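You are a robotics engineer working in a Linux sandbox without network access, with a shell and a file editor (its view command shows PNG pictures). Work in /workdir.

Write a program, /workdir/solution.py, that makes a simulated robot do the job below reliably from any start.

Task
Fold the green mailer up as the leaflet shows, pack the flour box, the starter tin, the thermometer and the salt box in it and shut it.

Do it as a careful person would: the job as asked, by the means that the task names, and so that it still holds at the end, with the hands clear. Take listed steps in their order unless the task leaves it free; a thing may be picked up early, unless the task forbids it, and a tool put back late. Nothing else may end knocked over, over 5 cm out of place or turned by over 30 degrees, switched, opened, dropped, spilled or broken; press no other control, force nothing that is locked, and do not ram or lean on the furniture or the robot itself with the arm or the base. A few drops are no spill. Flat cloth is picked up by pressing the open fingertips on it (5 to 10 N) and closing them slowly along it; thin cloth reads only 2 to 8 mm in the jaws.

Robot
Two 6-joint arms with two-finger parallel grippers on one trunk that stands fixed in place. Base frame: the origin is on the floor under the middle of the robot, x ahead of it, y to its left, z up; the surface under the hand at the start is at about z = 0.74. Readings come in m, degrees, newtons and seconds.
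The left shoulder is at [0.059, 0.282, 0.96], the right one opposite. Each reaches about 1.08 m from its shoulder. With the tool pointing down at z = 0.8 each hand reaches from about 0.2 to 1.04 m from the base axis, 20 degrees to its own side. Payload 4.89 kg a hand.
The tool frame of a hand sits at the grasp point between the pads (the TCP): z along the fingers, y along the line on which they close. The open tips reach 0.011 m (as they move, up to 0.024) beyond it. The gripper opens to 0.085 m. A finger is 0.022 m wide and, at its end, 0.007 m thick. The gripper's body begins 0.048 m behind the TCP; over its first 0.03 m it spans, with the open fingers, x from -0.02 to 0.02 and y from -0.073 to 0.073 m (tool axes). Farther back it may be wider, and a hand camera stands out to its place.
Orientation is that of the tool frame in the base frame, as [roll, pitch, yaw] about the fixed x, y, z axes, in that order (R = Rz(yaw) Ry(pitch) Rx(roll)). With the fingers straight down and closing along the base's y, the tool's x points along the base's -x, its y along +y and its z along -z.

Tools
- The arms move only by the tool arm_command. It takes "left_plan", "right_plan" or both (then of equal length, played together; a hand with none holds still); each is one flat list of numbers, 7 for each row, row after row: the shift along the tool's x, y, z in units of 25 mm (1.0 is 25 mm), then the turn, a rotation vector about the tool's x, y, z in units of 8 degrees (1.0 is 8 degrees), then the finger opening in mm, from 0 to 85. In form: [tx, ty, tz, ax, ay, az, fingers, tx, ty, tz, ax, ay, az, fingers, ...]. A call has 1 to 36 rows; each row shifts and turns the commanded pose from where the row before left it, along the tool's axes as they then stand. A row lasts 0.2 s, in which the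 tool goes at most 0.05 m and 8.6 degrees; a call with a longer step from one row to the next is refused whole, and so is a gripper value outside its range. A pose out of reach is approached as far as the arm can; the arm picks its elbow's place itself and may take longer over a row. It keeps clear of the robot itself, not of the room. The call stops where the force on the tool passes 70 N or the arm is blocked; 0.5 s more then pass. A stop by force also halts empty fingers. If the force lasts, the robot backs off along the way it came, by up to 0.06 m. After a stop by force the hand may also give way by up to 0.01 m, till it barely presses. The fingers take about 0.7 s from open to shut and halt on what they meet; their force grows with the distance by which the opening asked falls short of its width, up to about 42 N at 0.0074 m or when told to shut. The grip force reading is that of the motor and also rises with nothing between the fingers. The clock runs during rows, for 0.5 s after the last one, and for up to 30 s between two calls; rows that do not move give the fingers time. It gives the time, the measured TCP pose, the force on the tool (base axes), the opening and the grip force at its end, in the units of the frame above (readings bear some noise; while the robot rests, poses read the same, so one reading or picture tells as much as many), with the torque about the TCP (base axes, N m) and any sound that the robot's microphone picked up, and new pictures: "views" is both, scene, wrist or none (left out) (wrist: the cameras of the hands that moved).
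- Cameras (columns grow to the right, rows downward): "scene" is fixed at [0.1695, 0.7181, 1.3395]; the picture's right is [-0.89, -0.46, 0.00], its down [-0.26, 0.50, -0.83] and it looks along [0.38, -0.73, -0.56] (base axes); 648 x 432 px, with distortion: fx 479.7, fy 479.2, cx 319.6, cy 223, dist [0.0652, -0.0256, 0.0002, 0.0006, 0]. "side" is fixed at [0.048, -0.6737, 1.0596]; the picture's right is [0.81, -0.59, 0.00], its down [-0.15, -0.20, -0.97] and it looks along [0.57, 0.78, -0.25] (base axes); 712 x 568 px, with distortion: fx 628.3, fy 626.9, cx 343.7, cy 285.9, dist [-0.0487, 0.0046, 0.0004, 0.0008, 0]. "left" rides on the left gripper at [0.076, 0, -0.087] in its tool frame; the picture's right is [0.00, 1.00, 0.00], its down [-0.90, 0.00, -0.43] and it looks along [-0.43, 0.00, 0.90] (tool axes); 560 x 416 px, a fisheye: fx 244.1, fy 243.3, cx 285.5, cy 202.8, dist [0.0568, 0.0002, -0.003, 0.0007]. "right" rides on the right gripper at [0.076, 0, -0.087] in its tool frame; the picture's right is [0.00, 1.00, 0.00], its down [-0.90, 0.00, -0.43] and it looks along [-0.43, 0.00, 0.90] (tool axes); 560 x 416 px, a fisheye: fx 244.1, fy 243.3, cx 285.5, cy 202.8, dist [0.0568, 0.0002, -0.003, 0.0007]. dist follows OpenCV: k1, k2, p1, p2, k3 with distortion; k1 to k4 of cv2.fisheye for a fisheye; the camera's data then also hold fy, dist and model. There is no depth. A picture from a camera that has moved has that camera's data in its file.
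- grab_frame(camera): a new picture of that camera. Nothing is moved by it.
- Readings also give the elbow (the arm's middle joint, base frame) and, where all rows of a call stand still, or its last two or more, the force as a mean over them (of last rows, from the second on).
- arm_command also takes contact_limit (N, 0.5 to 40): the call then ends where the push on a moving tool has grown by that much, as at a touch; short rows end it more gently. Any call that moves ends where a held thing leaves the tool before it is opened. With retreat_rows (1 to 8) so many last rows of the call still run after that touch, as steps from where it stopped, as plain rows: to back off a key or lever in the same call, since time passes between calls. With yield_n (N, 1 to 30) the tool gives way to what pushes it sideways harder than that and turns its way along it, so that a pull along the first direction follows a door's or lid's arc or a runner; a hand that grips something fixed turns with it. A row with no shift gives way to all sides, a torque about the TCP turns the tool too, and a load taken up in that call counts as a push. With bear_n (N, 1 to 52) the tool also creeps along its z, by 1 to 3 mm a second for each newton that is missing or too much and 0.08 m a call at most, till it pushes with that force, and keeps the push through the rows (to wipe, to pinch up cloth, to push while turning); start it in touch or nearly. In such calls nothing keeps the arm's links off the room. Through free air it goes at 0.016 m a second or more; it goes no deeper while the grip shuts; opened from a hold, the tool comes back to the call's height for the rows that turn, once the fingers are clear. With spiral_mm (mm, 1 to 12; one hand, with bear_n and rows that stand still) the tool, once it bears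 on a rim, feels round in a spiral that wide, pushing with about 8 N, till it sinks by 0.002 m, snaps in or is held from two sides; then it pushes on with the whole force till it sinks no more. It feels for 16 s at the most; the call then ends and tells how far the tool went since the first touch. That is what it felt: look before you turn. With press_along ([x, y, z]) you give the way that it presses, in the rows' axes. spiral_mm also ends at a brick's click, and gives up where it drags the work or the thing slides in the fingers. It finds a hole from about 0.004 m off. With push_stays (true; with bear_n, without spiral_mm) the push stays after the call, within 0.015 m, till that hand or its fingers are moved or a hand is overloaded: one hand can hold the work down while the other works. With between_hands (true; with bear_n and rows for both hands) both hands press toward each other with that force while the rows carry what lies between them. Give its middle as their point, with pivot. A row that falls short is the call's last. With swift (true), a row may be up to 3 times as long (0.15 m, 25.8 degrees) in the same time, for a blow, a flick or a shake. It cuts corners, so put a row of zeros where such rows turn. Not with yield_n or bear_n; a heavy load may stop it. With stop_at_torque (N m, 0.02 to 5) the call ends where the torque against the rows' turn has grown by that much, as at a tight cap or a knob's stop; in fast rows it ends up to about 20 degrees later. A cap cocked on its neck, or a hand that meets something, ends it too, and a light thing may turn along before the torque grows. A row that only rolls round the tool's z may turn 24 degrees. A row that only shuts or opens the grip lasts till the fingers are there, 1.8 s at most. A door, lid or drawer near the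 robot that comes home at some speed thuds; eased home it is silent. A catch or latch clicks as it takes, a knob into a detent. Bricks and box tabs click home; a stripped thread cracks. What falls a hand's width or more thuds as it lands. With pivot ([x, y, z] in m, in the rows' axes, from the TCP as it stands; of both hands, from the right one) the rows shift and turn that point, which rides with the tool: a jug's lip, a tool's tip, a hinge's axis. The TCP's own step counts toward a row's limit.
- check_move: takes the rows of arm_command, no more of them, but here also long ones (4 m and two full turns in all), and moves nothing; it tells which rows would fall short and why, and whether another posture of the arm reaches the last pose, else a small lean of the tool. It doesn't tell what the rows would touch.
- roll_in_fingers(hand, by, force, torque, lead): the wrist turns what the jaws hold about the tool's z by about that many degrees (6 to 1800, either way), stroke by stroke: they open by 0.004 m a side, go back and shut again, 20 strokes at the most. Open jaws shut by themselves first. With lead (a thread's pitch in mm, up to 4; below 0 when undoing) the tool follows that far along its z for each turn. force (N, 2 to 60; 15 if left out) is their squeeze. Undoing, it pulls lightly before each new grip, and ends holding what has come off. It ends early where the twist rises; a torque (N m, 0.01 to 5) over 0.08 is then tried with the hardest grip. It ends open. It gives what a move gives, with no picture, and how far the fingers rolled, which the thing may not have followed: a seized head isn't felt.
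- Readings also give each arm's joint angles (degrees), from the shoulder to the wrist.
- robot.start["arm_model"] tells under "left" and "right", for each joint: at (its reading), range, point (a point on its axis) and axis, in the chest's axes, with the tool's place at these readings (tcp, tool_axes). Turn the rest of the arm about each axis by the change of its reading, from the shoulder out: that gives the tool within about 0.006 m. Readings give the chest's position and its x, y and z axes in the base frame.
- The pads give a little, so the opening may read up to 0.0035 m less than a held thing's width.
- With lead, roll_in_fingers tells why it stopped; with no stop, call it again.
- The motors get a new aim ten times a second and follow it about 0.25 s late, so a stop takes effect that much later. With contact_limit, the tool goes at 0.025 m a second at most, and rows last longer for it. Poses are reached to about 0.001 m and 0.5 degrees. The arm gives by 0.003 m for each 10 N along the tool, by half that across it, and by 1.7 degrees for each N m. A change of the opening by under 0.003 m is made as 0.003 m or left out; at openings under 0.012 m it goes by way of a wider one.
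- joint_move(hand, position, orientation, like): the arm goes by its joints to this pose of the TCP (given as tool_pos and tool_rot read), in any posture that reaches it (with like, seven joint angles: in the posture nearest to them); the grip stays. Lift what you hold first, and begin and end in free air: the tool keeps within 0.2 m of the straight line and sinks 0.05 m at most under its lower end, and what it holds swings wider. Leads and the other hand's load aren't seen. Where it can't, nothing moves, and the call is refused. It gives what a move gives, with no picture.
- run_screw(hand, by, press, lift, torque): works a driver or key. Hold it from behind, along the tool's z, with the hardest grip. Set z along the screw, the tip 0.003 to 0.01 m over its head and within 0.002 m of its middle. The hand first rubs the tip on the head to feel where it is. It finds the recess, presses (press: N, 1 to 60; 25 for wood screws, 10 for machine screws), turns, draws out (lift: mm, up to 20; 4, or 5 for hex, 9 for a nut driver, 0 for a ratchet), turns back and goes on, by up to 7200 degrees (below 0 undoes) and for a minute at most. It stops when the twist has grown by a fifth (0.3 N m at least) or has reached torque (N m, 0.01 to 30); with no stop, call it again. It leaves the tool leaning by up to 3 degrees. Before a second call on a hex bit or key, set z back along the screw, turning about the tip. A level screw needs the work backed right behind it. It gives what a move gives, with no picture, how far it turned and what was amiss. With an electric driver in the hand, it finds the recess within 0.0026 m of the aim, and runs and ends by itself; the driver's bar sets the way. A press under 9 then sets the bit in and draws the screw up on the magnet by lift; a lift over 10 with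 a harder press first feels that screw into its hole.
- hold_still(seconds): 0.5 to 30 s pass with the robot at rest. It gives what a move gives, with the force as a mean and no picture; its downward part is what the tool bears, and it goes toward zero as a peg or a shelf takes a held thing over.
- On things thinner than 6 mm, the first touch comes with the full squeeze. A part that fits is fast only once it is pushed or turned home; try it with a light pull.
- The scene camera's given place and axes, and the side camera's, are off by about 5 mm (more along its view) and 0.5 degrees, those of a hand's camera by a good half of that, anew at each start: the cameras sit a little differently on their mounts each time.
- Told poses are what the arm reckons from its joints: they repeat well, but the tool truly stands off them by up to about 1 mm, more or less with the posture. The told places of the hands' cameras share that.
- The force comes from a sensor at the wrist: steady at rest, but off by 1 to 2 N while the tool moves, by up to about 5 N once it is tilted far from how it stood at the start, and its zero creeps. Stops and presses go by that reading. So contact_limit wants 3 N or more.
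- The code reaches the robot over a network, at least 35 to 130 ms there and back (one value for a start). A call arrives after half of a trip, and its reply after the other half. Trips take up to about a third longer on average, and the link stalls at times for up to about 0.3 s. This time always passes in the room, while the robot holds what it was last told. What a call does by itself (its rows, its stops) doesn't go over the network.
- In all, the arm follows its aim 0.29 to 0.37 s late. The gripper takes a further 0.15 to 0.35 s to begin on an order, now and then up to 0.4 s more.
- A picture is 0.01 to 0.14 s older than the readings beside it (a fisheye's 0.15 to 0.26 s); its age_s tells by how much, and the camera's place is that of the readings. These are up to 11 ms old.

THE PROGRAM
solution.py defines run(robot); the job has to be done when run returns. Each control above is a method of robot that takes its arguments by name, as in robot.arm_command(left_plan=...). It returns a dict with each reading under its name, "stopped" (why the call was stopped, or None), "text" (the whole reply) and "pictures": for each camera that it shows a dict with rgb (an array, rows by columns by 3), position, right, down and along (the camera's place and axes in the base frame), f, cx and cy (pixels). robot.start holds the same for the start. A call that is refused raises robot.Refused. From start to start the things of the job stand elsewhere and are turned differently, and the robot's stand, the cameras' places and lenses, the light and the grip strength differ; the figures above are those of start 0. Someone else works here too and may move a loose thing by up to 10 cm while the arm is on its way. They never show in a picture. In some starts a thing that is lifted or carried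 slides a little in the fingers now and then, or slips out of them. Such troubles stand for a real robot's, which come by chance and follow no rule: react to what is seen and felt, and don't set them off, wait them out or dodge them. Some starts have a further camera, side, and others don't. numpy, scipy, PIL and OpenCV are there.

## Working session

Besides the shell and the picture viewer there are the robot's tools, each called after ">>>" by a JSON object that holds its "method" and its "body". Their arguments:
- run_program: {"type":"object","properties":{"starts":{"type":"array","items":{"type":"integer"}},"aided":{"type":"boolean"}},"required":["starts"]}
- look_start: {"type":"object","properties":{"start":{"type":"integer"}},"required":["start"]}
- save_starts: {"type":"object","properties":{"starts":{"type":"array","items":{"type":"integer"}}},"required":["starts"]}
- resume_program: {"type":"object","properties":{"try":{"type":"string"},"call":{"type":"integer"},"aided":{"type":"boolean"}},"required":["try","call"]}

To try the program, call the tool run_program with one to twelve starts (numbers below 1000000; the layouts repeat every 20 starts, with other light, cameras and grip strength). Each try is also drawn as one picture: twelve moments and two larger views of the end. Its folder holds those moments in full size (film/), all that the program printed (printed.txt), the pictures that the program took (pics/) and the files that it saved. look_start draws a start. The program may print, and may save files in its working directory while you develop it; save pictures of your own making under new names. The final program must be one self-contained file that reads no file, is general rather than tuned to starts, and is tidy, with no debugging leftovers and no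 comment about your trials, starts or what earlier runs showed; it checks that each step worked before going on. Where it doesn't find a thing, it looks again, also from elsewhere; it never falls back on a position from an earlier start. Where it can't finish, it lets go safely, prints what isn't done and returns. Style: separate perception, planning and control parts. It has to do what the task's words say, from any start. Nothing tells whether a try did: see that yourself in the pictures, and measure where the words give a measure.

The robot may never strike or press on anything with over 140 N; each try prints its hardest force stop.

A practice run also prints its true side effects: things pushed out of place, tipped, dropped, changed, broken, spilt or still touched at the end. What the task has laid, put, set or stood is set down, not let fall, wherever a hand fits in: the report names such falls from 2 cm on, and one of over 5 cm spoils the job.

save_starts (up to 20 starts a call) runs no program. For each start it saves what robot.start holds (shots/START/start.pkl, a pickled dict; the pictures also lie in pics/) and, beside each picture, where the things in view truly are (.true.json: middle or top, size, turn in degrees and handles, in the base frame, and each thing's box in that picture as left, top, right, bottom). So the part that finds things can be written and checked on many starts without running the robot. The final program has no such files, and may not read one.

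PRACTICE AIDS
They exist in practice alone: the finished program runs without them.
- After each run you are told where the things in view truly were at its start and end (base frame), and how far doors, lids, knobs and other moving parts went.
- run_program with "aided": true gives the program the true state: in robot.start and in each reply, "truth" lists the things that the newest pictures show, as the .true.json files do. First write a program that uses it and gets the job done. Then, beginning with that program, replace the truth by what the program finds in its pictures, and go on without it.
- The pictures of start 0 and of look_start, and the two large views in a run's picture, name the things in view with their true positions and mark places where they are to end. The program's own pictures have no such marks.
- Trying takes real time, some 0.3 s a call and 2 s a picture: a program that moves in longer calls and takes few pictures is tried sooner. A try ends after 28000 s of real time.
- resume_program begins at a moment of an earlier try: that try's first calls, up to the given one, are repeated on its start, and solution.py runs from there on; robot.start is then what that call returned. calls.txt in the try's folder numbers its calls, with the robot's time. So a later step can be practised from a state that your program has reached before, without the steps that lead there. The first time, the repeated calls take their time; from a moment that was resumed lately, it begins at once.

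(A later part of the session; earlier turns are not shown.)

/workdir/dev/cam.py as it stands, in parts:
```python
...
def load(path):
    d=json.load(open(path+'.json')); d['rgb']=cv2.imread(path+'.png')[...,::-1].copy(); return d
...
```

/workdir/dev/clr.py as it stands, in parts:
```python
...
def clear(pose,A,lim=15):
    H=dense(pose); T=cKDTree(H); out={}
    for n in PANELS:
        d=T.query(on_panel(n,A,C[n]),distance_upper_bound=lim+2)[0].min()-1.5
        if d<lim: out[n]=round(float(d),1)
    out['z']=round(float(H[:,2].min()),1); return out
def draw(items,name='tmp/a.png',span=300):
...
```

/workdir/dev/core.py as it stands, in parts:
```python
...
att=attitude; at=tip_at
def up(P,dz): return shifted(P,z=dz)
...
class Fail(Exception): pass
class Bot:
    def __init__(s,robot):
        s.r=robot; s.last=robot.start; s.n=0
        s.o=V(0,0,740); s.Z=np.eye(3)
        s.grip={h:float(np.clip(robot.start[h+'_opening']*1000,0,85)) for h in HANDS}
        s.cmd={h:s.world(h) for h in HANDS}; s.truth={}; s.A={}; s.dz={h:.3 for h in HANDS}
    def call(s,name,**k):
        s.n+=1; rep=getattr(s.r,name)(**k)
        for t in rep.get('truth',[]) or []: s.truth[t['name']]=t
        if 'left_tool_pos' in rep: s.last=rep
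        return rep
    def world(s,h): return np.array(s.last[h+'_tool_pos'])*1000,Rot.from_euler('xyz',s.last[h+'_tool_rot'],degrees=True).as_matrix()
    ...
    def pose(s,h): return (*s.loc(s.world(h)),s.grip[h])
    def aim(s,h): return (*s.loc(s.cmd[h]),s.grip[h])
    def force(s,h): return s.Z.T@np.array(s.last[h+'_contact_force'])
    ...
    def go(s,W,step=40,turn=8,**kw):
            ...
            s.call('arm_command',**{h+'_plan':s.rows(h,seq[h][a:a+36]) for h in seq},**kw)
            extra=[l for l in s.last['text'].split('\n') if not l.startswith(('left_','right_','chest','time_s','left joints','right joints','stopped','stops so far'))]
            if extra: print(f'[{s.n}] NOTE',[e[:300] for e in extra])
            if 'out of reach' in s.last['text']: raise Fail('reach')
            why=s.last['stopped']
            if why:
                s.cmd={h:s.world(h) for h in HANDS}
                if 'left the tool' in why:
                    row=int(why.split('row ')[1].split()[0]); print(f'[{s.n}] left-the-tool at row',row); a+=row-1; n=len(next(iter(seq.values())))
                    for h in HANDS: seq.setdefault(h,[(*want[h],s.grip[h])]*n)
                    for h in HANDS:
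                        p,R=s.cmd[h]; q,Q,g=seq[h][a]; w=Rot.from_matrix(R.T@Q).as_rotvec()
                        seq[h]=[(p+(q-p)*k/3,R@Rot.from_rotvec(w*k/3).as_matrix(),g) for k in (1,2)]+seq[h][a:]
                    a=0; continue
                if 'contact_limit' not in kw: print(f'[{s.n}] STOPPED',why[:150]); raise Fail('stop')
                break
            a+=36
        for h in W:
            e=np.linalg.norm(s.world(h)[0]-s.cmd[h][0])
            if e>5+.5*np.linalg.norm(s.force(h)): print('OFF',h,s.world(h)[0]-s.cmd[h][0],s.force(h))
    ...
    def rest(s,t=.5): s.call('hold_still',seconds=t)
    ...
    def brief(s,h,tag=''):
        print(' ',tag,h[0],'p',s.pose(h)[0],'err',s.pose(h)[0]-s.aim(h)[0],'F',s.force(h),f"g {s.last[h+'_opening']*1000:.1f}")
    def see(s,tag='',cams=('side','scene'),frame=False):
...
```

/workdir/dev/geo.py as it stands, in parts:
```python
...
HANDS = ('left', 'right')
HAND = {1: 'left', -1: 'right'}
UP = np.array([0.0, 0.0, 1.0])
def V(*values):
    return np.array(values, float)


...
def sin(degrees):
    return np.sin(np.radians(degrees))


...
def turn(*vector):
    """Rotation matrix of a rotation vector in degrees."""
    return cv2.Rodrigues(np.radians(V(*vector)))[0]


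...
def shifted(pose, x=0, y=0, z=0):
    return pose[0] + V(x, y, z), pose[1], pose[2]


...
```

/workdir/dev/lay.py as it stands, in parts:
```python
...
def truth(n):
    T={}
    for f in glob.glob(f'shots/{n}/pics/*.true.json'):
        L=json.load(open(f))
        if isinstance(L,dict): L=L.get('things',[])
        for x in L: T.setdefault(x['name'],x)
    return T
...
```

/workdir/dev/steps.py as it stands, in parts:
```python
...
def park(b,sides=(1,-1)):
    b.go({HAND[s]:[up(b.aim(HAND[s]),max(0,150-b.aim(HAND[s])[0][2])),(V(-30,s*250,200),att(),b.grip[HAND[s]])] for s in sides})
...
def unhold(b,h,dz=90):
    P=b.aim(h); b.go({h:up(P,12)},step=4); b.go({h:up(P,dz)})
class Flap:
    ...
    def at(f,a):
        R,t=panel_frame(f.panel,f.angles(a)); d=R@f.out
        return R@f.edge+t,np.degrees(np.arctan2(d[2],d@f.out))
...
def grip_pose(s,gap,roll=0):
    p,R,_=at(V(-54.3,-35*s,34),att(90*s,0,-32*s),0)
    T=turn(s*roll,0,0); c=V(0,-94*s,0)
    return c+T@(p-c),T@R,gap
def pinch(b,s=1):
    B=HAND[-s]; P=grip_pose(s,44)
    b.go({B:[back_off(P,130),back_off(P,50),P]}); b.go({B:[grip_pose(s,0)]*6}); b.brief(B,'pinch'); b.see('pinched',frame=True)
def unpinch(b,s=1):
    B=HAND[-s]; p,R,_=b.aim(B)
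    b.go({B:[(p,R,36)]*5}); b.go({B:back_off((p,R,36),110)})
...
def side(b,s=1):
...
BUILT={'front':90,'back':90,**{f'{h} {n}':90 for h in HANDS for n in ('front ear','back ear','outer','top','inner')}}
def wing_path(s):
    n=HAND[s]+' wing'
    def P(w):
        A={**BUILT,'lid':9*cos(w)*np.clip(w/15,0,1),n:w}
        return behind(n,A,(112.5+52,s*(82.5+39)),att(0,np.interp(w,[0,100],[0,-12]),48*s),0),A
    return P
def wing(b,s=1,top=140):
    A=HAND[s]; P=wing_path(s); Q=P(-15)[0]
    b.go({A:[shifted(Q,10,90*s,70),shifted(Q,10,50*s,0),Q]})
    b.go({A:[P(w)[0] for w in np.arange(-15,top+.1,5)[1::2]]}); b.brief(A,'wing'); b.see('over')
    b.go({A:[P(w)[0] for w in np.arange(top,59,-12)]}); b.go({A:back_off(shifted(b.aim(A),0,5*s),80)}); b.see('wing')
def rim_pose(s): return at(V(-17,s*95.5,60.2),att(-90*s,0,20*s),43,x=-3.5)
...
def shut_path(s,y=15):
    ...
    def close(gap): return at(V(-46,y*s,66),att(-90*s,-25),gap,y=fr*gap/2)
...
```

View /workdir/start0/pics/000_side.png

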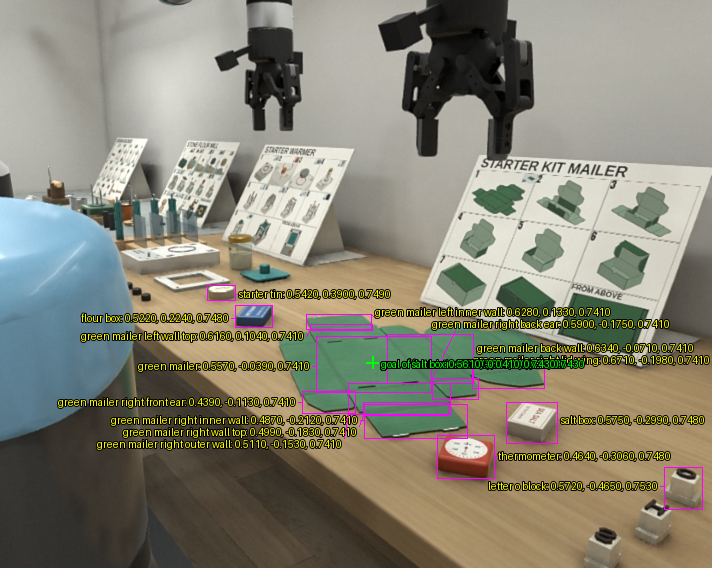

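```bash
cd /workdir; cat dev/sheet.py; python3 dev/sheet.py 032 3 520 '336_side' '343_side' '346_side' '337_scene' '344_scene' '347_scene'; python3 -c "
from PIL import Image
print(Image.open('/workdir/runs/032_start8/pics/336_side.png').size,Image.open('/workdir/runs/032_start8/pics/337_scene.png').size)"
```

```text
import sys,cv2,numpy as np,glob
# usage: sheet.py run cols scale name1 name2 ... (name[:x0,y0,x1,y1])
import os
if os.path.exists('tmp/a.png'): os.remove('tmp/a.png')
run=glob.glob(f'runs/{sys.argv[1]}*')[0]; cols=int(sys.argv[2]); Wd=int(sys.argv[3]); ims=[]
for n in sys.argv[4:]:
    crop=None
    if ':' in n: n,c=n.split(':'); crop=list(map(int,c.split(',')))
    if '#' in n:
        c,ix=n.split('#'); L=sorted(glob.glob(f'{run}/pics/*_{c}.png'),key=lambda f:int(f.split('/')[-1].split('_')[0])); F=L if ix=='*' else [L[int(i)] for i in ix.split(',') if -len(L)<=int(i)<len(L)]
    else: F=sorted(glob.glob(f'{run}/{n}.png') if '/' in n else glob.glob(f'{run}/pics/{n}.png'))
    for f in F:
        im=cv2.imread(f)
        if crop: im=im[crop[1]:crop[3],crop[0]:crop[2]]
        im=cv2.resize(im,(Wd,int(Wd*im.shape[0]/im.shape[1])),interpolation=cv2.INTER_CUBIC if Wd>im.shape[1] else cv2.INTER_AREA)
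        cv2.putText(im,f.split('/')[-1][:-4],(3,14),0,.5,(0,255,255),1); ims.append(im)
h=max(i.shape[0] for i in ims); ims=[np.pad(i,((0,h-i.shape[0]),(0,0),(0,0))) for i in ims]
while len(ims)%cols: ims.append(ims[0]*0)
cv2.imwrite('tmp/a.png',np.vstack([np.hstack(ims[i:i+cols]) for i in range(0,len(ims),cols)]))
(712, 568) (648, 432)
```

View /workdir/tmp/a.png

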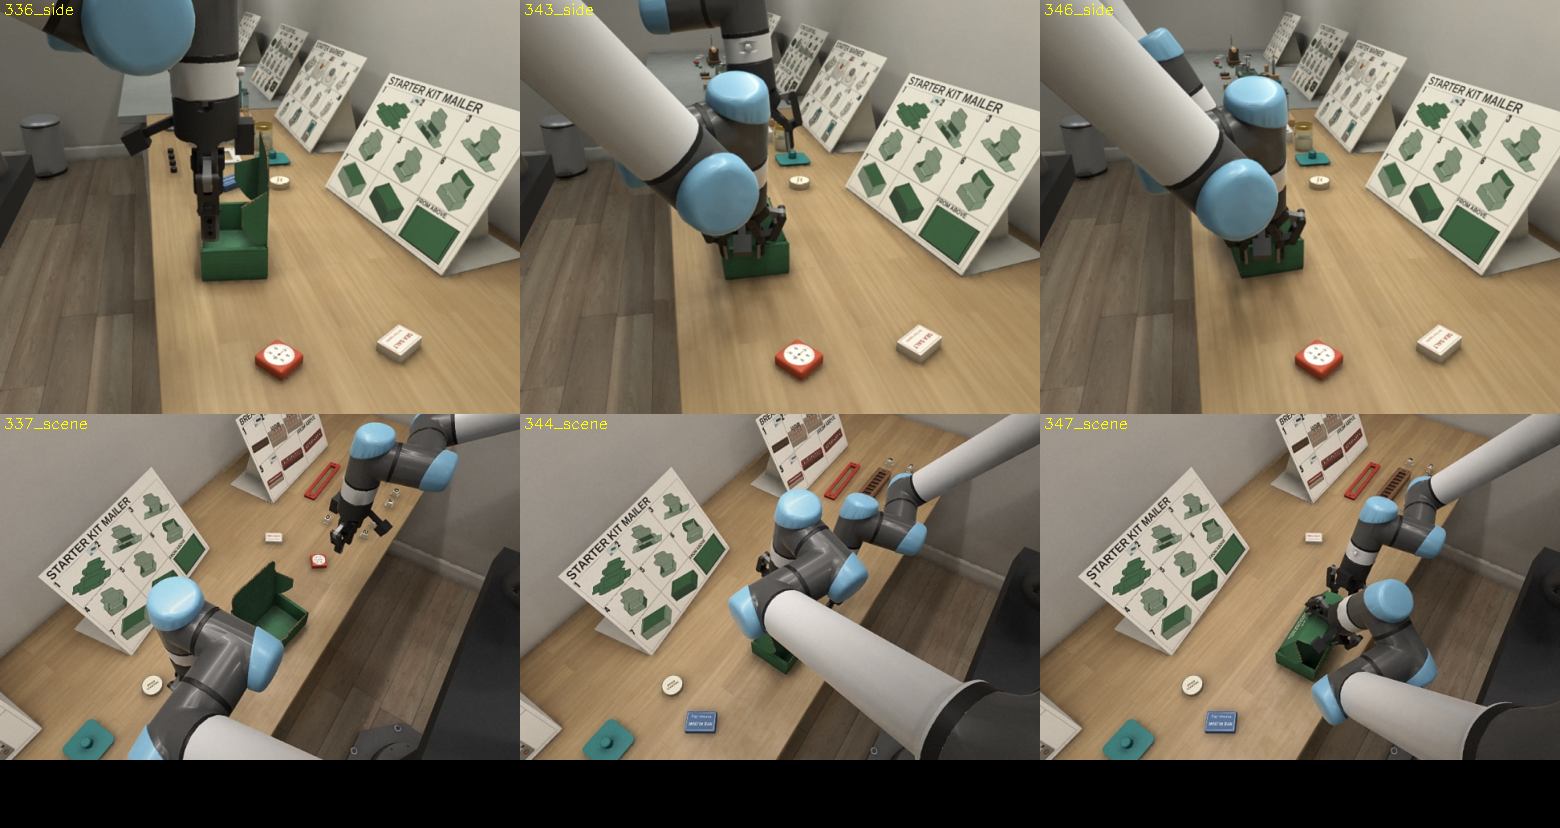

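```bash
cd /workdir; cat dev/clr.py dev/fake.py dev/lay.py dev/cam.py mk; python3 - <<'E'
import json,glob
T=json.load(open(glob.glob('shots/8/pics/*side.true.json')[0]))
for t in (T if isinstance(T,list) else T['things']):
    if any(k in t['name'] for k in ('flour','tin','thermo','salt')) or t['name']=='green mailer': print(t)
E
tail -5 runs/032*/calls.txt; grep -n "left the\|stop" runs/032*/calls.txt | head
```

```text
import sys; sys.path.insert(0,'.')
from solution import *
import solution as S
from scipy.spatial import cKDTree
def cloud(name):
    P=np.array(PANELS[name][3],float); lo,hi=P.min(0),P.max(0)
    g=np.stack(np.meshgrid(np.arange(lo[0],hi[0],2.),np.arange(lo[1],hi[1],2.)),-1).reshape(-1,2)
    g=np.vstack([g[within(P,g)],outline_points(P,1.5)]); return np.c_[g,np.full(len(g),1.5)]
C={n:cloud(n) for n in PANELS}
def dense(pose):
    p,R,gap=pose; out=[]
    for s in (1,-1):
        f=finger_points(gap,s); out+=[f*V(k,1,1) for k in (1,.75,.5,.25)]
    return p+np.vstack(out+[BODY])@R.T
def clear(pose,A,lim=15):
    H=dense(pose); T=cKDTree(H); out={}
    for n in PANELS:
        d=T.query(on_panel(n,A,C[n]),distance_upper_bound=lim+2)[0].min()-1.5
        if d<lim: out[n]=round(float(d),1)
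    out['z']=round(float(H[:,2].min()),1); return out
def draw(items,name='tmp/a.png',span=300):
    ims=[]
    for poses,A in items:
        row=[]
        for ax in ((0,2),(1,2),(0,1)):
            im=np.full((330,420,3),255,np.uint8); k=420/(2*span)
            oy=300 if ax[1]==2 else 165
            f=lambda P:np.c_[(P[:,ax[0]]-(40 if ax[0]==0 else 0))*k+210,oy-P[:,ax[1]]*k].round().astype(np.int32)
            if ax[1]==2: cv2.line(im,(0,oy),(420,oy),(120,120,120),1)
            for n in PANELS:
                P=np.array(PANELS[n][3],float); cv2.polylines(im,[f(on_panel(n,A,np.c_[P,np.full(len(P),1.5)]))],True,(0,140,0),1,cv2.LINE_AA)
            for pose,c in zip(poses,((200,0,0),(0,0,200))):
                for q in f(hand_points(pose)): cv2.circle(im,tuple(map(int,q)),0,c,1)
            row.append(im)
        ims.append(np.hstack(row))
    cv2.imwrite(name,np.vstack(ims))
"""dry run of solution.py against a kinematic stand-in: reports IK margins and step sizes"""
import sys,importlib; sys.path.insert(0,'dev'); sys.path.insert(0,'.')
import numpy as np, lay, solution as S
from scipy.spatial.transform import Rotation as Rot
class Fake:
    class Refused(Exception): pass
    def __init__(s,n):
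        s.start=lay.start(n); s.T=[t for t in lay.truth(n).values() if 'now' not in t]; s.arm={h:S.Arm(s.start,h) for h in S.HANDS}
        s.q={h:s.arm[h].zero for h in S.HANDS}; s.t=0; s.n=0; s.bad=[]
        s.P={h:(np.array(s.start[h+'_tool_pos'])*1000,Rot.from_euler('xyz',s.start[h+'_tool_rot'],degrees=True).as_matrix()) for h in S.HANDS}; s.g={h:85 for h in S.HANDS}
    def rep(s):
        s.n+=1; r=dict(text='time_s',stopped=None,time_s=s.t,truth=s.T,pictures=s.start['pictures'] | {'side':None})
        for h in S.HANDS: r.update({h+'_tool_pos':s.P[h][0]/1000,h+'_tool_rot':Rot.from_matrix(s.P[h][1]).as_euler('xyz',degrees=True),h+'_contact_force':[0,0,0],h+'_opening':s.g[h]/1000,h+'_gripper_force':0})
        return r
    def arm_command(s,**k):
        for h in S.HANDS:
            for i,r in enumerate(np.reshape(k.get(h+'_plan',[]),(-1,7))):
                p,R=s.P[h]; s.P[h]=(p+R@r[:3]*25,R@S.turn(*r[3:6]*8)); s.g[h]=r[6]
                q=s.arm[h].solve(*s.P[h],s.q[h])
                if s.arm[h].margin(q)<4: s.bad.append((s.n+1,h[0]))
                z=S.hand_points((*s.P[h],r[6]))[:,2].min()-740
                if z<-3 and not (-17<z<-9) and 'contact_limit' not in k and len(k[h+'_plan'])>60: s.bad.append((s.n+1,h[0]+'z',int(z)))
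                if q is not None: s.q[h]=q
        s.t+=.5+.2*max(len(k.get(h+'_plan',[])) for h in S.HANDS)/7
        return s.rep()
    def hold_still(s,seconds): s.t+=seconds; return s.rep()
    def grab_frame(s,camera): return s.rep()
if __name__=='__main__':
    import io,contextlib
    for n in (map(int,sys.argv[1:]) if sys.argv[1:] else range(20)):
        f=Fake(n); o=io.StringIO()
        with contextlib.redirect_stdout(o): S.run(f)
        if len(sys.argv)==2: print('\n'.join(l[:60] for l in o.getvalue().split('\n') if l.startswith(('[','FAIL'))))
        print(n,f't={f.t:.0f}',sorted(set(f.bad)))
import json,glob,pickle,numpy as np
def truth(n):
    T={}
    for f in glob.glob(f'shots/{n}/pics/*.true.json'):
        L=json.load(open(f))
        if isinstance(L,dict): L=L.get('things',[])
        for x in L: T.setdefault(x['name'],x)
    return T
def start(n): return pickle.load(open(f'shots/{n}/start.pkl','rb'))
import numpy as np, cv2, json
def load(path):
    d=json.load(open(path+'.json')); d['rgb']=cv2.imread(path+'.png')[...,::-1].copy(); return d
def project(c,P):
    P=np.asarray(P,float); Q=(P-np.array(c['position']))@np.array([c['right'],c['down'],c['along']]).T
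    x,y,z=Q[...,0],Q[...,1],Q[...,2]; k=c['dist']
    if c['model']=='fisheye':
        r=np.hypot(x,y)+1e-12; t=np.arctan2(r,z); td=t*(1+k[0]*t**2+k[1]*t**4+k[2]*t**6+k[3]*t**8); u,v=x/r*td,y/r*td
    else:
        x,y=x/z,y/z; r2=x*x+y*y; s=1+k[0]*r2+k[1]*r2**2+k[4]*r2**3
        u=x*s+2*k[2]*x*y+k[3]*(r2+2*x*x); v=y*s+k[2]*(r2+2*y*y)+2*k[3]*x*y
    return np.stack([c['f']*u+c['cx'],c['fy']*v+c['cy']],-1)
def ortho(c,o,ex,ey,w,h,res):
    """image cols along ex, rows along ey, origin o at centre"""
    u,v=np.meshgrid((np.arange(w)-w/2)*res,(np.arange(h)-h/2)*res)
    P=np.asarray(o)+u[...,None]*np.asarray(ex)+v[...,None]*np.asarray(ey)
    m=project(c,P).astype(np.float32)
    return cv2.remap(c['rgb'],m[...,0],m[...,1],cv2.INTER_CUBIC)
def rays(c,uv):
    uv=np.asarray(uv,float).reshape(-1,1,2); K=np.array([[c['f'],0,c['cx']],[0,c['fy'],c['cy']],[0,0,1]])
    n=(cv2.fisheye.undistortPoints(uv,K,np.array(c['dist'],float)) if c['model']=='fisheye' else cv2.undistortPoints(uv,K,np.array(c['dist'],float))).reshape(-1,2)
    return np.c_[n,np.ones(len(n))]@np.array([c['right'],c['down'],c['along']])
def onplane(c,uv,z):
    d=rays(c,uv); o=np.array(c['position']); return o+d*((z-o[2])/d[:,2])[:,None]
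#!/bin/sh
cd /workdir; cat dev/geo.py dev/kin.py dev/core.py dev/steps.py dev/m.py > solution.py; python3 -c "import solution"
{'name': 'green mailer', 'centre': [0.596, 0.07, 0.741], 'size': [0.186, 0.108, 0.003], 'yaw': -94.0, 'tilt': 0, 'foot_top_z': [0.74, 0.743], 'box': [273, 309, 367, 384]}
{'name': 'flour box', 'centre': [0.644, 0.379, 0.748], 'size': [0.07, 0.046, 0.017], 'yaw': 33.0, 'tilt': 0, 'foot_top_z': [0.74, 0.757], 'box': [291, 238, 337, 264]}
{'name': 'starter tin', 'centre': [0.761, 0.351, 0.749], 'size': [0.051, 0.051, 0.018], 'yaw': -107.0, 'tilt': 0, 'foot_top_z': [0.74, 0.758], 'box': [368, 242, 397, 262]}
{'name': 'thermometer', 'centre': [0.61, -0.239, 0.748], 'size': [0.048, 0.048, 0.017], 'yaw': -54.0, 'tilt': 0, 'foot_top_z': [0.74, 0.757], 'box': [349, 466, 416, 523]}
{'name': 'salt box', 'centre': [0.779, -0.243, 0.748], 'size': [0.055, 0.038, 0.017], 'yaw': -149.0, 'tilt': 0, 'foot_top_z': [0.74, 0.757], 'box': [515, 445, 578, 500]}
331 407.6 s arm_command
332 408.7 s arm_command
333 412.2 s arm_command
334 412.2 s grab_frame
335 412.3 s grab_frame
```

```bash
cd /workdir; cat >> dev/steps.py <<'E'
ITEMS=[('flour box',46,17,31,0),('starter tin',51,18,37,17),('thermometer',48,17,-31,0),('salt box',38,17,-33,17)]
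def pack(b):
    for name,w,ht,y,z in ITEMS:
        b.see('look'); t=b.truth[name]; c=b.Z.T@(V(*t['centre'])*1000-b.o); s=1 if y>0 else -1; h=HAND[s]
        yaw=t['yaw']-np.degrees(np.arctan2(b.Z[1,0],b.Z[0,0])); per={'starter tin':1e-3,'thermometer':90}.get(name,180); yaw=(yaw+per/2)%per-per/2
        R=turn(0,0,yaw)@att(0,-10); P=at(V(c[0],c[1],6),R,w); P=(P[0],R,w+22)
        b.go({h:[up(P,90),up(P,30),P]}); P=(P[0],R,w-5); b.go({h:[P]*5}); b.brief(h,'grip'); F0=b.force(h)
        b.go({h:up(P,100)}); b.rest(); print('  weight',b.force(h)-F0, b.last[h+'_gripper_force'])
        Q=at(V(4,y,3+z+6),att(0,-10),w); Q=(Q[0],Q[1],w-5)
        b.go({h:[up(Q,90-z),up(Q,8)]}); b.go({h:up(Q,-5)},contact_limit=3); print('  dz',b.pose(h)[0]-Q[0],b.force(h))
        Q=b.aim(h); Q=(Q[0],Q[1],w+5); b.go({h:[Q]*5}); b.go({h:up(Q,90)}); park(b,(s,))
    b.see('packed',frame=True)
    for name,*_ in ITEMS:
        t=b.truth.get(name)
        if t: print(name,b.Z.T@(V(*t['centre'])*1000-b.o),t['yaw'],t['tilt'])
def bear(b,h,P,force):
    b.go({h:[up(P,70),up(P,4)]})
    b.call('arm_command',**{h+'_plan':[0,0,0,0,0,0,P[2]]*6},bear_n=force,push_stays=True,press_along=list(b.cmd[h][1].T@-UP)); print(b.last['text'][-300:])
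    b.cmd[h]=b.world(h); b.staying=h; b.brief(h,'bear')
def shut(b,s=1):
    A,B=HAND[s],HAND[-s]; down,fold,lift,close=shut_path(s)
    bear(b,B,rim_pose(-s),25)
    Q=down[0][0]
    def step(W,tag,**k):
        b.go({A:W},**k); b.brief(A,tag); print('      hold',b.force(B)); b.see(tag)
        if np.linalg.norm(b.force(A))>15: raise Fail('force')
    b.go({A:[shifted(Q,0,60*s,70),shifted(Q,0,0,50),Q]})
    step([w[0] for w in down[:8]],'34')
    step([w[0] for w in down[8:]],'82')
    step([w[0] for w in fold],'fold',step=6)
    step([w[0] for w in lift[:2]],'edge',step=6)
    step([w[0] for w in lift[2:4]],'lift',step=6)
    step([w[0] for w in lift[4:]]+[lift[-1][0]]*2,'in',step=6)
    step([close(g) for g in (64,58,52,46,40,34,34,34)],'closed')
    P=at(V(-38,15*s,61.2),att(-90*s,-10),34)
    step([up(close(34),25),up(P,35)],'free')
    b.go({A:up(P,-6)},contact_limit=10); b.brief(A,'home'); print('      hold',b.force(B)); b.see('home')
    b.go({A:[up(P,5),up(P,90)]}); b.see('off')
    unhold(b,B); park(b); b.see('end')
E
python3 - <<'E'
import re
s=open('/workdir/dev/core.py').read()
s=s.replace("row=int(why.split('row ')[1].split()[0]); print(f'[{s.n}] left-the-tool at row',row)","row=int(why.split('row ')[1].split()[0]); print(f'[{s.n}]',why)")
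s=s.replace("for h in HANDS: seq.setdefault(h,[(*want[h],s.grip[h])]*n)\n                    for h in HANDS:","for h in HANDS:\n                        if h!=s.staying: seq.setdefault(h,[(*want[h],s.grip[h])]*n)\n                    for h in seq:")
s=s.replace("s.truth={}; s.A={};","s.truth={}; s.staying=None; s.A={};")
open('/workdir/dev/core.py','w').write(s)
E
cat > dev/m.py <<'E'
def main(b):
    b.grip={'left':36,'right':0}
    b.see('start',frame=True)
    pack(b)
    for s in (-1,1):
        pinch(b,s); wing(b,s,175); unpinch(b,s); park(b)
    b.see('wings',frame=True)
    shut(b,1)
E
./mk; python3 - <<'E'
import sys; sys.path.insert(0,'/workdir/dev'); sys.path.insert(0,'/workdir')
from clr import *
P=wing_path(1)
for w in (120,150,165,175): print(w,clear(*P(w)))
for name,w,ht,y,z in ITEMS:
    Q=at(V(4,y,3+z+6),att(0,-10),w); print(name,clear((Q[0],Q[1],w+5),BUILT,25))
draw([((P(w)[0],grip_pose(1,0)),P(w)[1]) for w in (150,175)])
E
```

```text
120 {'left wing': 0.2, 'z': 107.4}
150 {'left wing': 0.0, 'z': 108.0}
165 {'lid': 7.9, 'left wing': 0.1, 'z': 107.1}
175 {'lid': 3.0, 'tuck': 14.8, 'left wing': 0.1, 'z': 106.4}
flour box {'base': 5.0, 'lid': 1.7, 'tuck': 19.6, 'left front ear': 5.4, 'left back ear': 11.3, 'left outer': 2.9, 'left top': -0.9, 'left inner': -0.4, 'z': 7.9}
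starter tin {'base': 22.1, 'lid': 1.5, 'tuck': 7.3, 'left front ear': 11.5, 'left back ear': 11.5, 'left outer': 5.1, 'left top': 1.2, 'left inner': 1.2, 'z': 25.0}
thermometer {'base': 5.0, 'lid': 1.6, 'tuck': 19.9, 'right front ear': 4.8, 'right back ear': 10.7, 'right outer': 2.1, 'right top': -1.1, 'right inner': -0.9, 'z': 8.0}
salt box {'base': 21.7, 'lid': 1.8, 'tuck': 7.1, 'right front ear': 18.1, 'right back ear': 22.0, 'right outer': 12.5, 'right top': 8.2, 'right inner': 8.2, 'z': 24.7}
```

View /workdir/tmp/a.png

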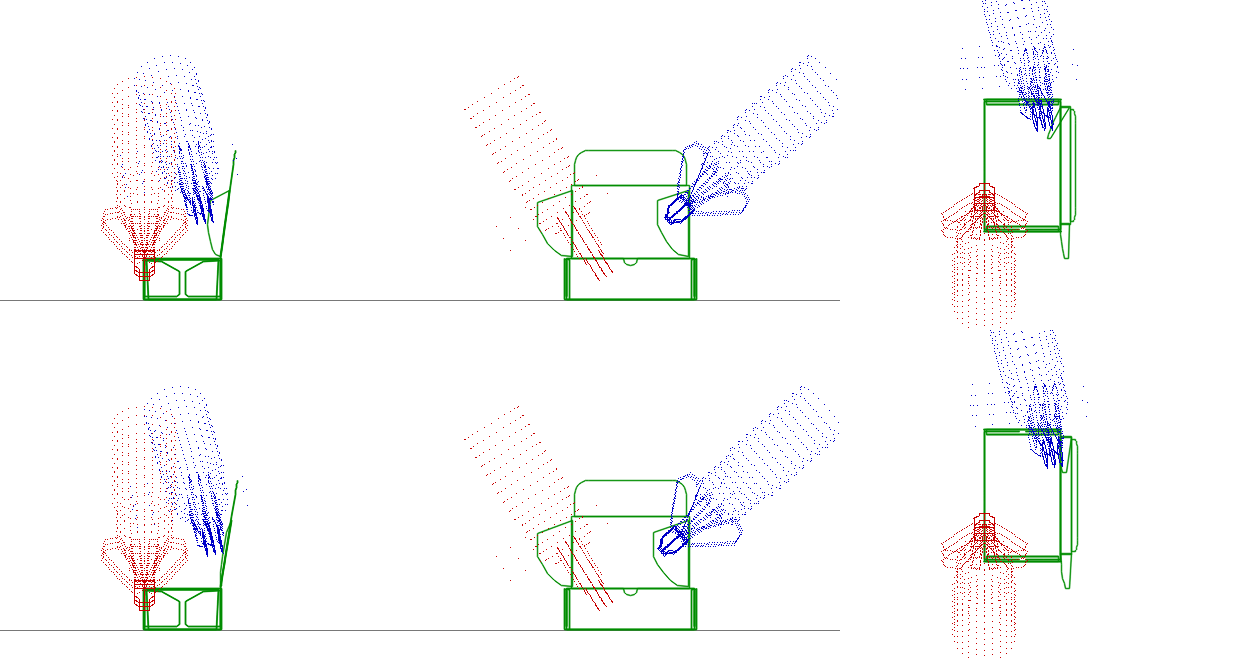

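```bash
cd /workdir; python3 - <<'E'
s=open('dev/steps.py').read()
s=s.replace("ITEMS=[('flour box',46,17,31,0),('starter tin',51,18,37,17),('thermometer',48,17,-31,0),('salt box',38,17,-33,17)]","ITEMS=[('flour box',46,17,33,0,7),('starter tin',51,18,36,17,4),('thermometer',48,17,-32,0,7),('salt box',38,17,-32,17,0)]")
s=s.replace("for name,w,ht,y,z in ITEMS:","for name,w,ht,y,z,ly in ITEMS:").replace("R=turn(0,0,yaw)@att(0,-10);","R=turn(0,0,yaw)@att(0,-14);").replace("Q=at(V(4,y,3+z+6),att(0,-10),w)","Q=at(V(0,y,3+z+6+w/2*sin(ly)),turn(s*ly,0,0)@att(0,-14),w)")
open('dev/steps.py','w').write(s)
E
./mk; python3 - <<'E'
import sys; sys.path.insert(0,'/workdir/dev'); sys.path.insert(0,'/workdir')
from clr import *
for name,w,ht,y,z,ly in ITEMS:
    s=np.sign(y);Q=at(V(0,y,3+z+6+w/2*sin(ly)),turn(s*ly,0,0)@att(0,-14),w); print(name,clear((Q[0],Q[1],w+5),BUILT,12))
E
```

```text
flour box {'base': 3.1, 'left front ear': 10.5, 'left outer': 9.0, 'left top': 3.2, 'left inner': 3.1, 'z': 6.0}
starter tin {'left outer': 10.4, 'left top': 5.7, 'left inner': 5.7, 'z': 23.6}
thermometer {'base': 3.2, 'right front ear': 10.7, 'right outer': 9.1, 'right top': 3.3, 'right inner': 3.4, 'z': 6.1}
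salt box {'right top': 7.7, 'right inner': 7.7, 'z': 24.0}
```

>>> {"method": "resume_program", "body": {"try": "031_start8", "call": 261, "aided": true}}

```text
start 8: the program ran to its end; ended at 461 s after 93 calls; force stops 0; side effects: starter kit lid is still touched; starter kit flap is still touched; starter kit right side is still touched; starter kit right roll is still touched; starter tin was let fall 3 cm into its place; picture: runs/033_start8/film.png
truly, at the start (base frame, m): green mailer middle [0.596, 0.07, 0.741], turned -94.0 degrees; flour box middle [0.644, 0.379, 0.748], turned 33.0 degrees; green mailer inside top [0.6, 0.069, 0.743], turned -94.0 degrees; starter tin middle [0.761, 0.351, 0.749], turned -107.0 degrees; thermometer middle [0.61, -0.239, 0.748], turned -54.0 degrees; salt box middle [0.779, -0.243, 0.748], turned -149.0 degrees; green mailer left inner wall middle [0.609, 0.256, 0.741], turned to 0.0 degrees (shut 90.0, open 0.0); post cap middle [0.517, 0.504, 0.746], turned -90.0 degrees; warmer lid middle [0.787, 0.53, 0.755], turned -90.0 degrees; green mailer left wall top middle [0.607, 0.224, 0.741], turned to 0.0 degrees (shut 90.0, open 0.0); top frame middle [0.642, 0.585, 0.744], turned -90.0 degrees; post cap middle [0.517, 0.556, 0.746], turned -90.0 degrees; green mailer left outer wall middle [0.605, 0.192, 0.741], turned to -0.0 degrees (shut 90.0, open 0.0); green mailer right inner wall middle [0.583, -0.116, 0.741], turned to 0.0 degrees (shut 90.0, open 0.0); green mailer left back ear middle [0.685, 0.177, 0.741], turned to 0.0 degrees (shut 90.0, open 0.0); green mailer right wall top middle [0.585, -0.085, 0.741], turned to 0.0 degrees (shut 90.0, open 0.0)
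truly, at the end (base frame, m): green mailer middle [0.577, 0.192, 0.741], turned -86.0 degrees; flour box middle [0.58, 0.224, 0.751], turned 3.0 degrees; green mailer inside top [0.581, 0.192, 0.743], turned -86.0 degrees; starter tin middle [0.554, 0.263, 0.769], turned -8.0 degrees; thermometer middle [0.594, 0.034, 0.748], turned -99.0 degrees; salt box middle [0.599, 0.032, 0.765], turned 172.0 degrees; green mailer right wall top middle [0.583, 0.102, 0.799], turned to 94.9 degrees (shut 90.0, open 0.0); green mailer tuck flap middle [0.539, 0.19, 0.885], turned to 9.3 degrees (shut 90.0, open 0.0); green mailer right lid wing middle [0.588, 0.11, 0.82], turned to 87.7 degrees (shut 90.0, open 0.0); green mailer right outer wall middle [0.583, 0.099, 0.771], turned to 89.6 degrees (shut 90.0, open 0.0); green mailer right inner wall middle [0.582, 0.105, 0.77], turned to 85.5 degrees (shut 90.0, open 0.0); green mailer lid middle [0.598, 0.193, 0.835], turned to 51.4 degrees (shut 90.0, open 0.0); green mailer right back ear middle [0.615, 0.104, 0.771], turned to 89.4 degrees (shut 90.0, open 0.0); green mailer front wall middle [0.523, 0.189, 0.77], turned to 89.9 degrees (shut 90.0, open 0.0); green mailer left lid wing middle [0.578, 0.275, 0.82], turned to 87.8 degrees (shut 90.0, open 0.0); green mailer left wall top middle [0.572, 0.282, 0.799], turned to 93.5 degrees (shut 90.0, open 0.0)
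truly, parts that move: green mailer left inner wall turns from 90 (shut) to 0 (open) degrees: 0 at the start, 0 to 86.3 on the way, 85.3 at the end; green mailer left wall top turns from 90 (shut) to 0 (open) degrees: 0 at the start, 0 to 94.9 on the way, 93.5 at the end; green mailer left outer wall turns from 90 (shut) to 0 (open) degrees: -0 at the start, -0 to 89.5 on the way, 89.5 at the end; green mailer right inner wall turns from 90 (shut) to 0 (open) degrees: 0 at the start, 0 to 91.3 on the way, 85.5 at the end; green mailer left back ear turns from 90 (shut) to 0 (open) degrees: 0 at the start, 0 to 89.5 on the way, 89.5 at the end; green mailer right wall top turns from 90 (shut) to 0 (open) degrees: 0 at the start, 0 to 94.9 on the way, 94.9 at the end; green mailer left lid wing turns from 90 (shut) to 0 (open) degrees: 1 at the start, 0.4 to 167.6 on the way, 87.8 at the end; green mailer right lid wing turns from 90 (shut) to 0 (open) degrees: -0 at the start, -0.1 to 166.4 on the way, 87.7 at the end
41 tilt 0
  grip r p [ 212.8 -287.1   33. ] err [-1.5 -2.4  4.7] F [-0.1 -0.6  1.7] g 38.0
  weight [ 0.5  0.6 -0.8] 20.6
  dz [ 0.4 -1.1  1.6] [0.7 0.2 1.9]
[49] t393 packed: F=90 B=90 L=0.3 lfe=90 lbe=90 lo=90 lt=94 li=85 | d [-35.3 119.8] 4.8 z 0.741 tilt 0
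flour box [ 3.3 32.4 11. ] -3.0 0
starter tin [16.3 70.2 29. ] -178.0 86
thermometer [  20.3 -153.9    8. ] -99.0 0
salt box [  25.4 -155.7   25. ] 172.0 0
  pinch l p [-54.1  47.5  54.7] err [ 0.2 -0.3  0.2] F [0.7 1.5 1.5] g 2.8
[53] t399 pinched: F=90 B=90 L=0.3 lbe=90 lo=90 lt=94 li=85 rt=88 ri=91 | d [-0.5 -0. ] -0.1 z 0.742 tilt 0
  wing r p [ 38.9 -64.4 129.9] err [-0.5 -0.4  0.2] F [-0.9 -4.6  3.8] g 0.0
[57] t407 over: F=90 L=-3.8 lbe=90 rbe=90 lo=90 lt=94 li=85 rt=88 rw=166 | d [1.5 1. ] 1.2 z 0.742 tilt 0
[61] t411 wing: F=90 B=89 L=-1.2 lbe=90 lo=90 lt=94 li=85 ri=91 rw=87 | d [0.5 0. ] 0.1 z 0.742 tilt 0
  pinch r p [-55.  -47.3  55.2] err [-0.7  0.5  0.7] F [ 0.2 -2.3  2.3] g 2.8
[68] t425 pinched: F=90 B=89 L=-1.3 rbe=90 lt=94 li=85 ro=90 rt=88 ri=91 rw=87 | d [-1.6 -0.7] -0.0 z 0.742 tilt 0
  wing l p [ 39.2  64.3 130.2] err [-0.2  0.3  0.5] F [-1.1  3.5  2.3] g 0.0
[72] t432 over: F=90 L=-4.2 lbe=90 rbe=90 lt=94 ro=90 rt=88 ri=91 lw=168 | d [ 1.2 -1.5] -0.8 z 0.742 tilt 0
[76] t437 wing: F=90 B=89 L=-1.4 rbe=90 li=85 ro=90 rt=88 ri=91 lw=88 rw=87 | d [0.2 0. ] 0.2 z 0.742 tilt 0
[81] t443 wings: lo=90 lt=94 li=85 ro=90 rt=88 ri=91 lw=88 rw=84 | d [ 2.2 -1.1] 1.3 z 0.741 tilt 0
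er_force: 4.3
right_joint angles: [27.8, 37.1, 0.0, 97.1, 144.9, 71.5, -58.8]
right_elbow: [0.284, -0.294, 1.2991]
right joints allow a turn about the tool's z of: [230.0, -110.0]
chest position: [-0.0002, -0.0001, 0.9599]
chest axes: [[1.0, 0.0, 0.0005], [0.0, 1.0, 0.0001], [-0.0005, -0.0001, 1.0]]
  bear r p [ -16.9 -105.5   78.8] err [0. 0. 0.] F [-2.5 -3.5 24.2] g 44.8
  34 l p [ 17.8  15.4 199.4] err [-0.4  0.4  1.8] F [ 1.9 -0.   1.8] g 85.6
      hold [-1.6 -4.1 23.7]
[87] t456 34: F=90 B=91 L=29 T=11 rbe=90 ro=90 rt=88 ri=91 lw=88 rw=85 | d [0.2 0.3] 0.8 z 0.741 tilt 0
[88] stopped in row 8 (right hand): the held thing left the tool; the commanded pose is now the measured one
  82 l p [-54.8  15.6 112.9] err [-2.3  0.6  3.6] F [-9.9  1.9 13. ] g 85.6
      hold [-2.4 -1.9 23.2]
[91] t461 82: F=90 L=51 T=9.4 rbe=89 lt=94 ro=90 rt=95 ri=86 lw=88 rw=88 | d [-5.2  5.3] 5.8 z 0.741 tilt 0
FAIL force
[93] t461 fail: F=90 L=51 T=9.4 rbe=89 lt=94 ro=90 rt=95 ri=86 lw=88 rw=88 | d [-5.2  5.3] 5.8 z 0.741 tilt 0
```

```bash
cd /workdir; head -24 runs/033*/printed.txt | cut -c1-200; python3 dev/sheet.py 033 3 520 'side#0,1,2,3,4' 'scene#1,2,3,-1'
```

```text
[2] t321 start: lbe=90 rbe=90 lo=90 lt=93 li=86 ro=90 rt=88 ri=91 | d [600.7  65.3] -7.8 z 0.741 tilt 0
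[4] t321 look: lbe=90 rbe=90 lo=90 lt=93 li=86 ro=90 rt=88 ri=91 | d [0. 0.] 0.0 z 0.741 tilt 0
  grip l p [ -3.6 312.5  27.3] err [ 0.1 -0.7  0. ] F [-0.1 -0.  -0.4] g 46.0
  weight [-0.6 -0.4 -0.7] 20.5
  dz [ 0.8 -0.8  3. ] [-0.5 -0.3 -0.8]
[15] t338 look: lbe=90 rbe=90 lo=90 lt=93 li=86 ro=90 rt=88 ri=91 | d [0.3 0. ] -0.2 z 0.741 tilt 0
  grip l p [115.1 305.   26.3] err [ 0.2  0.1 -0.2] F [0.1 0.2 0.1] g 50.8
  weight [-0.3 -0.  -1. ] 20.1
[21] stopped in row 1 (left hand): the held thing left the tool; the commanded pose is now the measured one
  dz [-0.3  0.1 -2.9] [-0.4 -0.4 -0.1]
[27] t358 look: L=1.0 rbe=90 lo=90 lt=94 ro=90 rt=88 ri=91 | d [ -8.2 -40.8] -3.2 z 0.741 tilt 0
  grip r p [  46.8 -303.6   26.9] err [-0.1  0.3 -0.1] F [-0.  -0.6  1.8] g 48.0
  weight [-0.1 -0.  -1. ] 20.9
  dz [ 0.1  1.  13.6] [-0.2 -0.1  5.6]
[38] t375 look: F=90 B=90 L=0.3 lfe=90 lbe=90 lo=90 lt=94 li=85 | d [-35.3 119.8] 4.8 z 0.741 tilt 0
  grip r p [ 212.8 -287.1   33. ] err [-1.5 -2.4  4.7] F [-0.1 -0.6  1.7] g 38.0
  weight [ 0.5  0.6 -0.8] 20.6
  dz [ 0.4 -1.1  1.6] [0.7 0.2 1.9]
[49] t393 packed: F=90 B=90 L=0.3 lfe=90 lbe=90 lo=90 lt=94 li=85 | d [-35.3 119.8] 4.8 z 0.741 tilt 0
flour box [ 3.3 32.4 11. ] -3.0 0
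starter tin [16.3 70.2 29. ] -178.0 86
thermometer [  20.3 -153.9    8. ] -99.0 0
salt box [  25.4 -155.7   25. ] 172.0 0
  pinch l p [-54.1  47.5  54.7] err [ 0.2 -0.3  0.2] F [0.7 1.5 1.5] g 2.8
```

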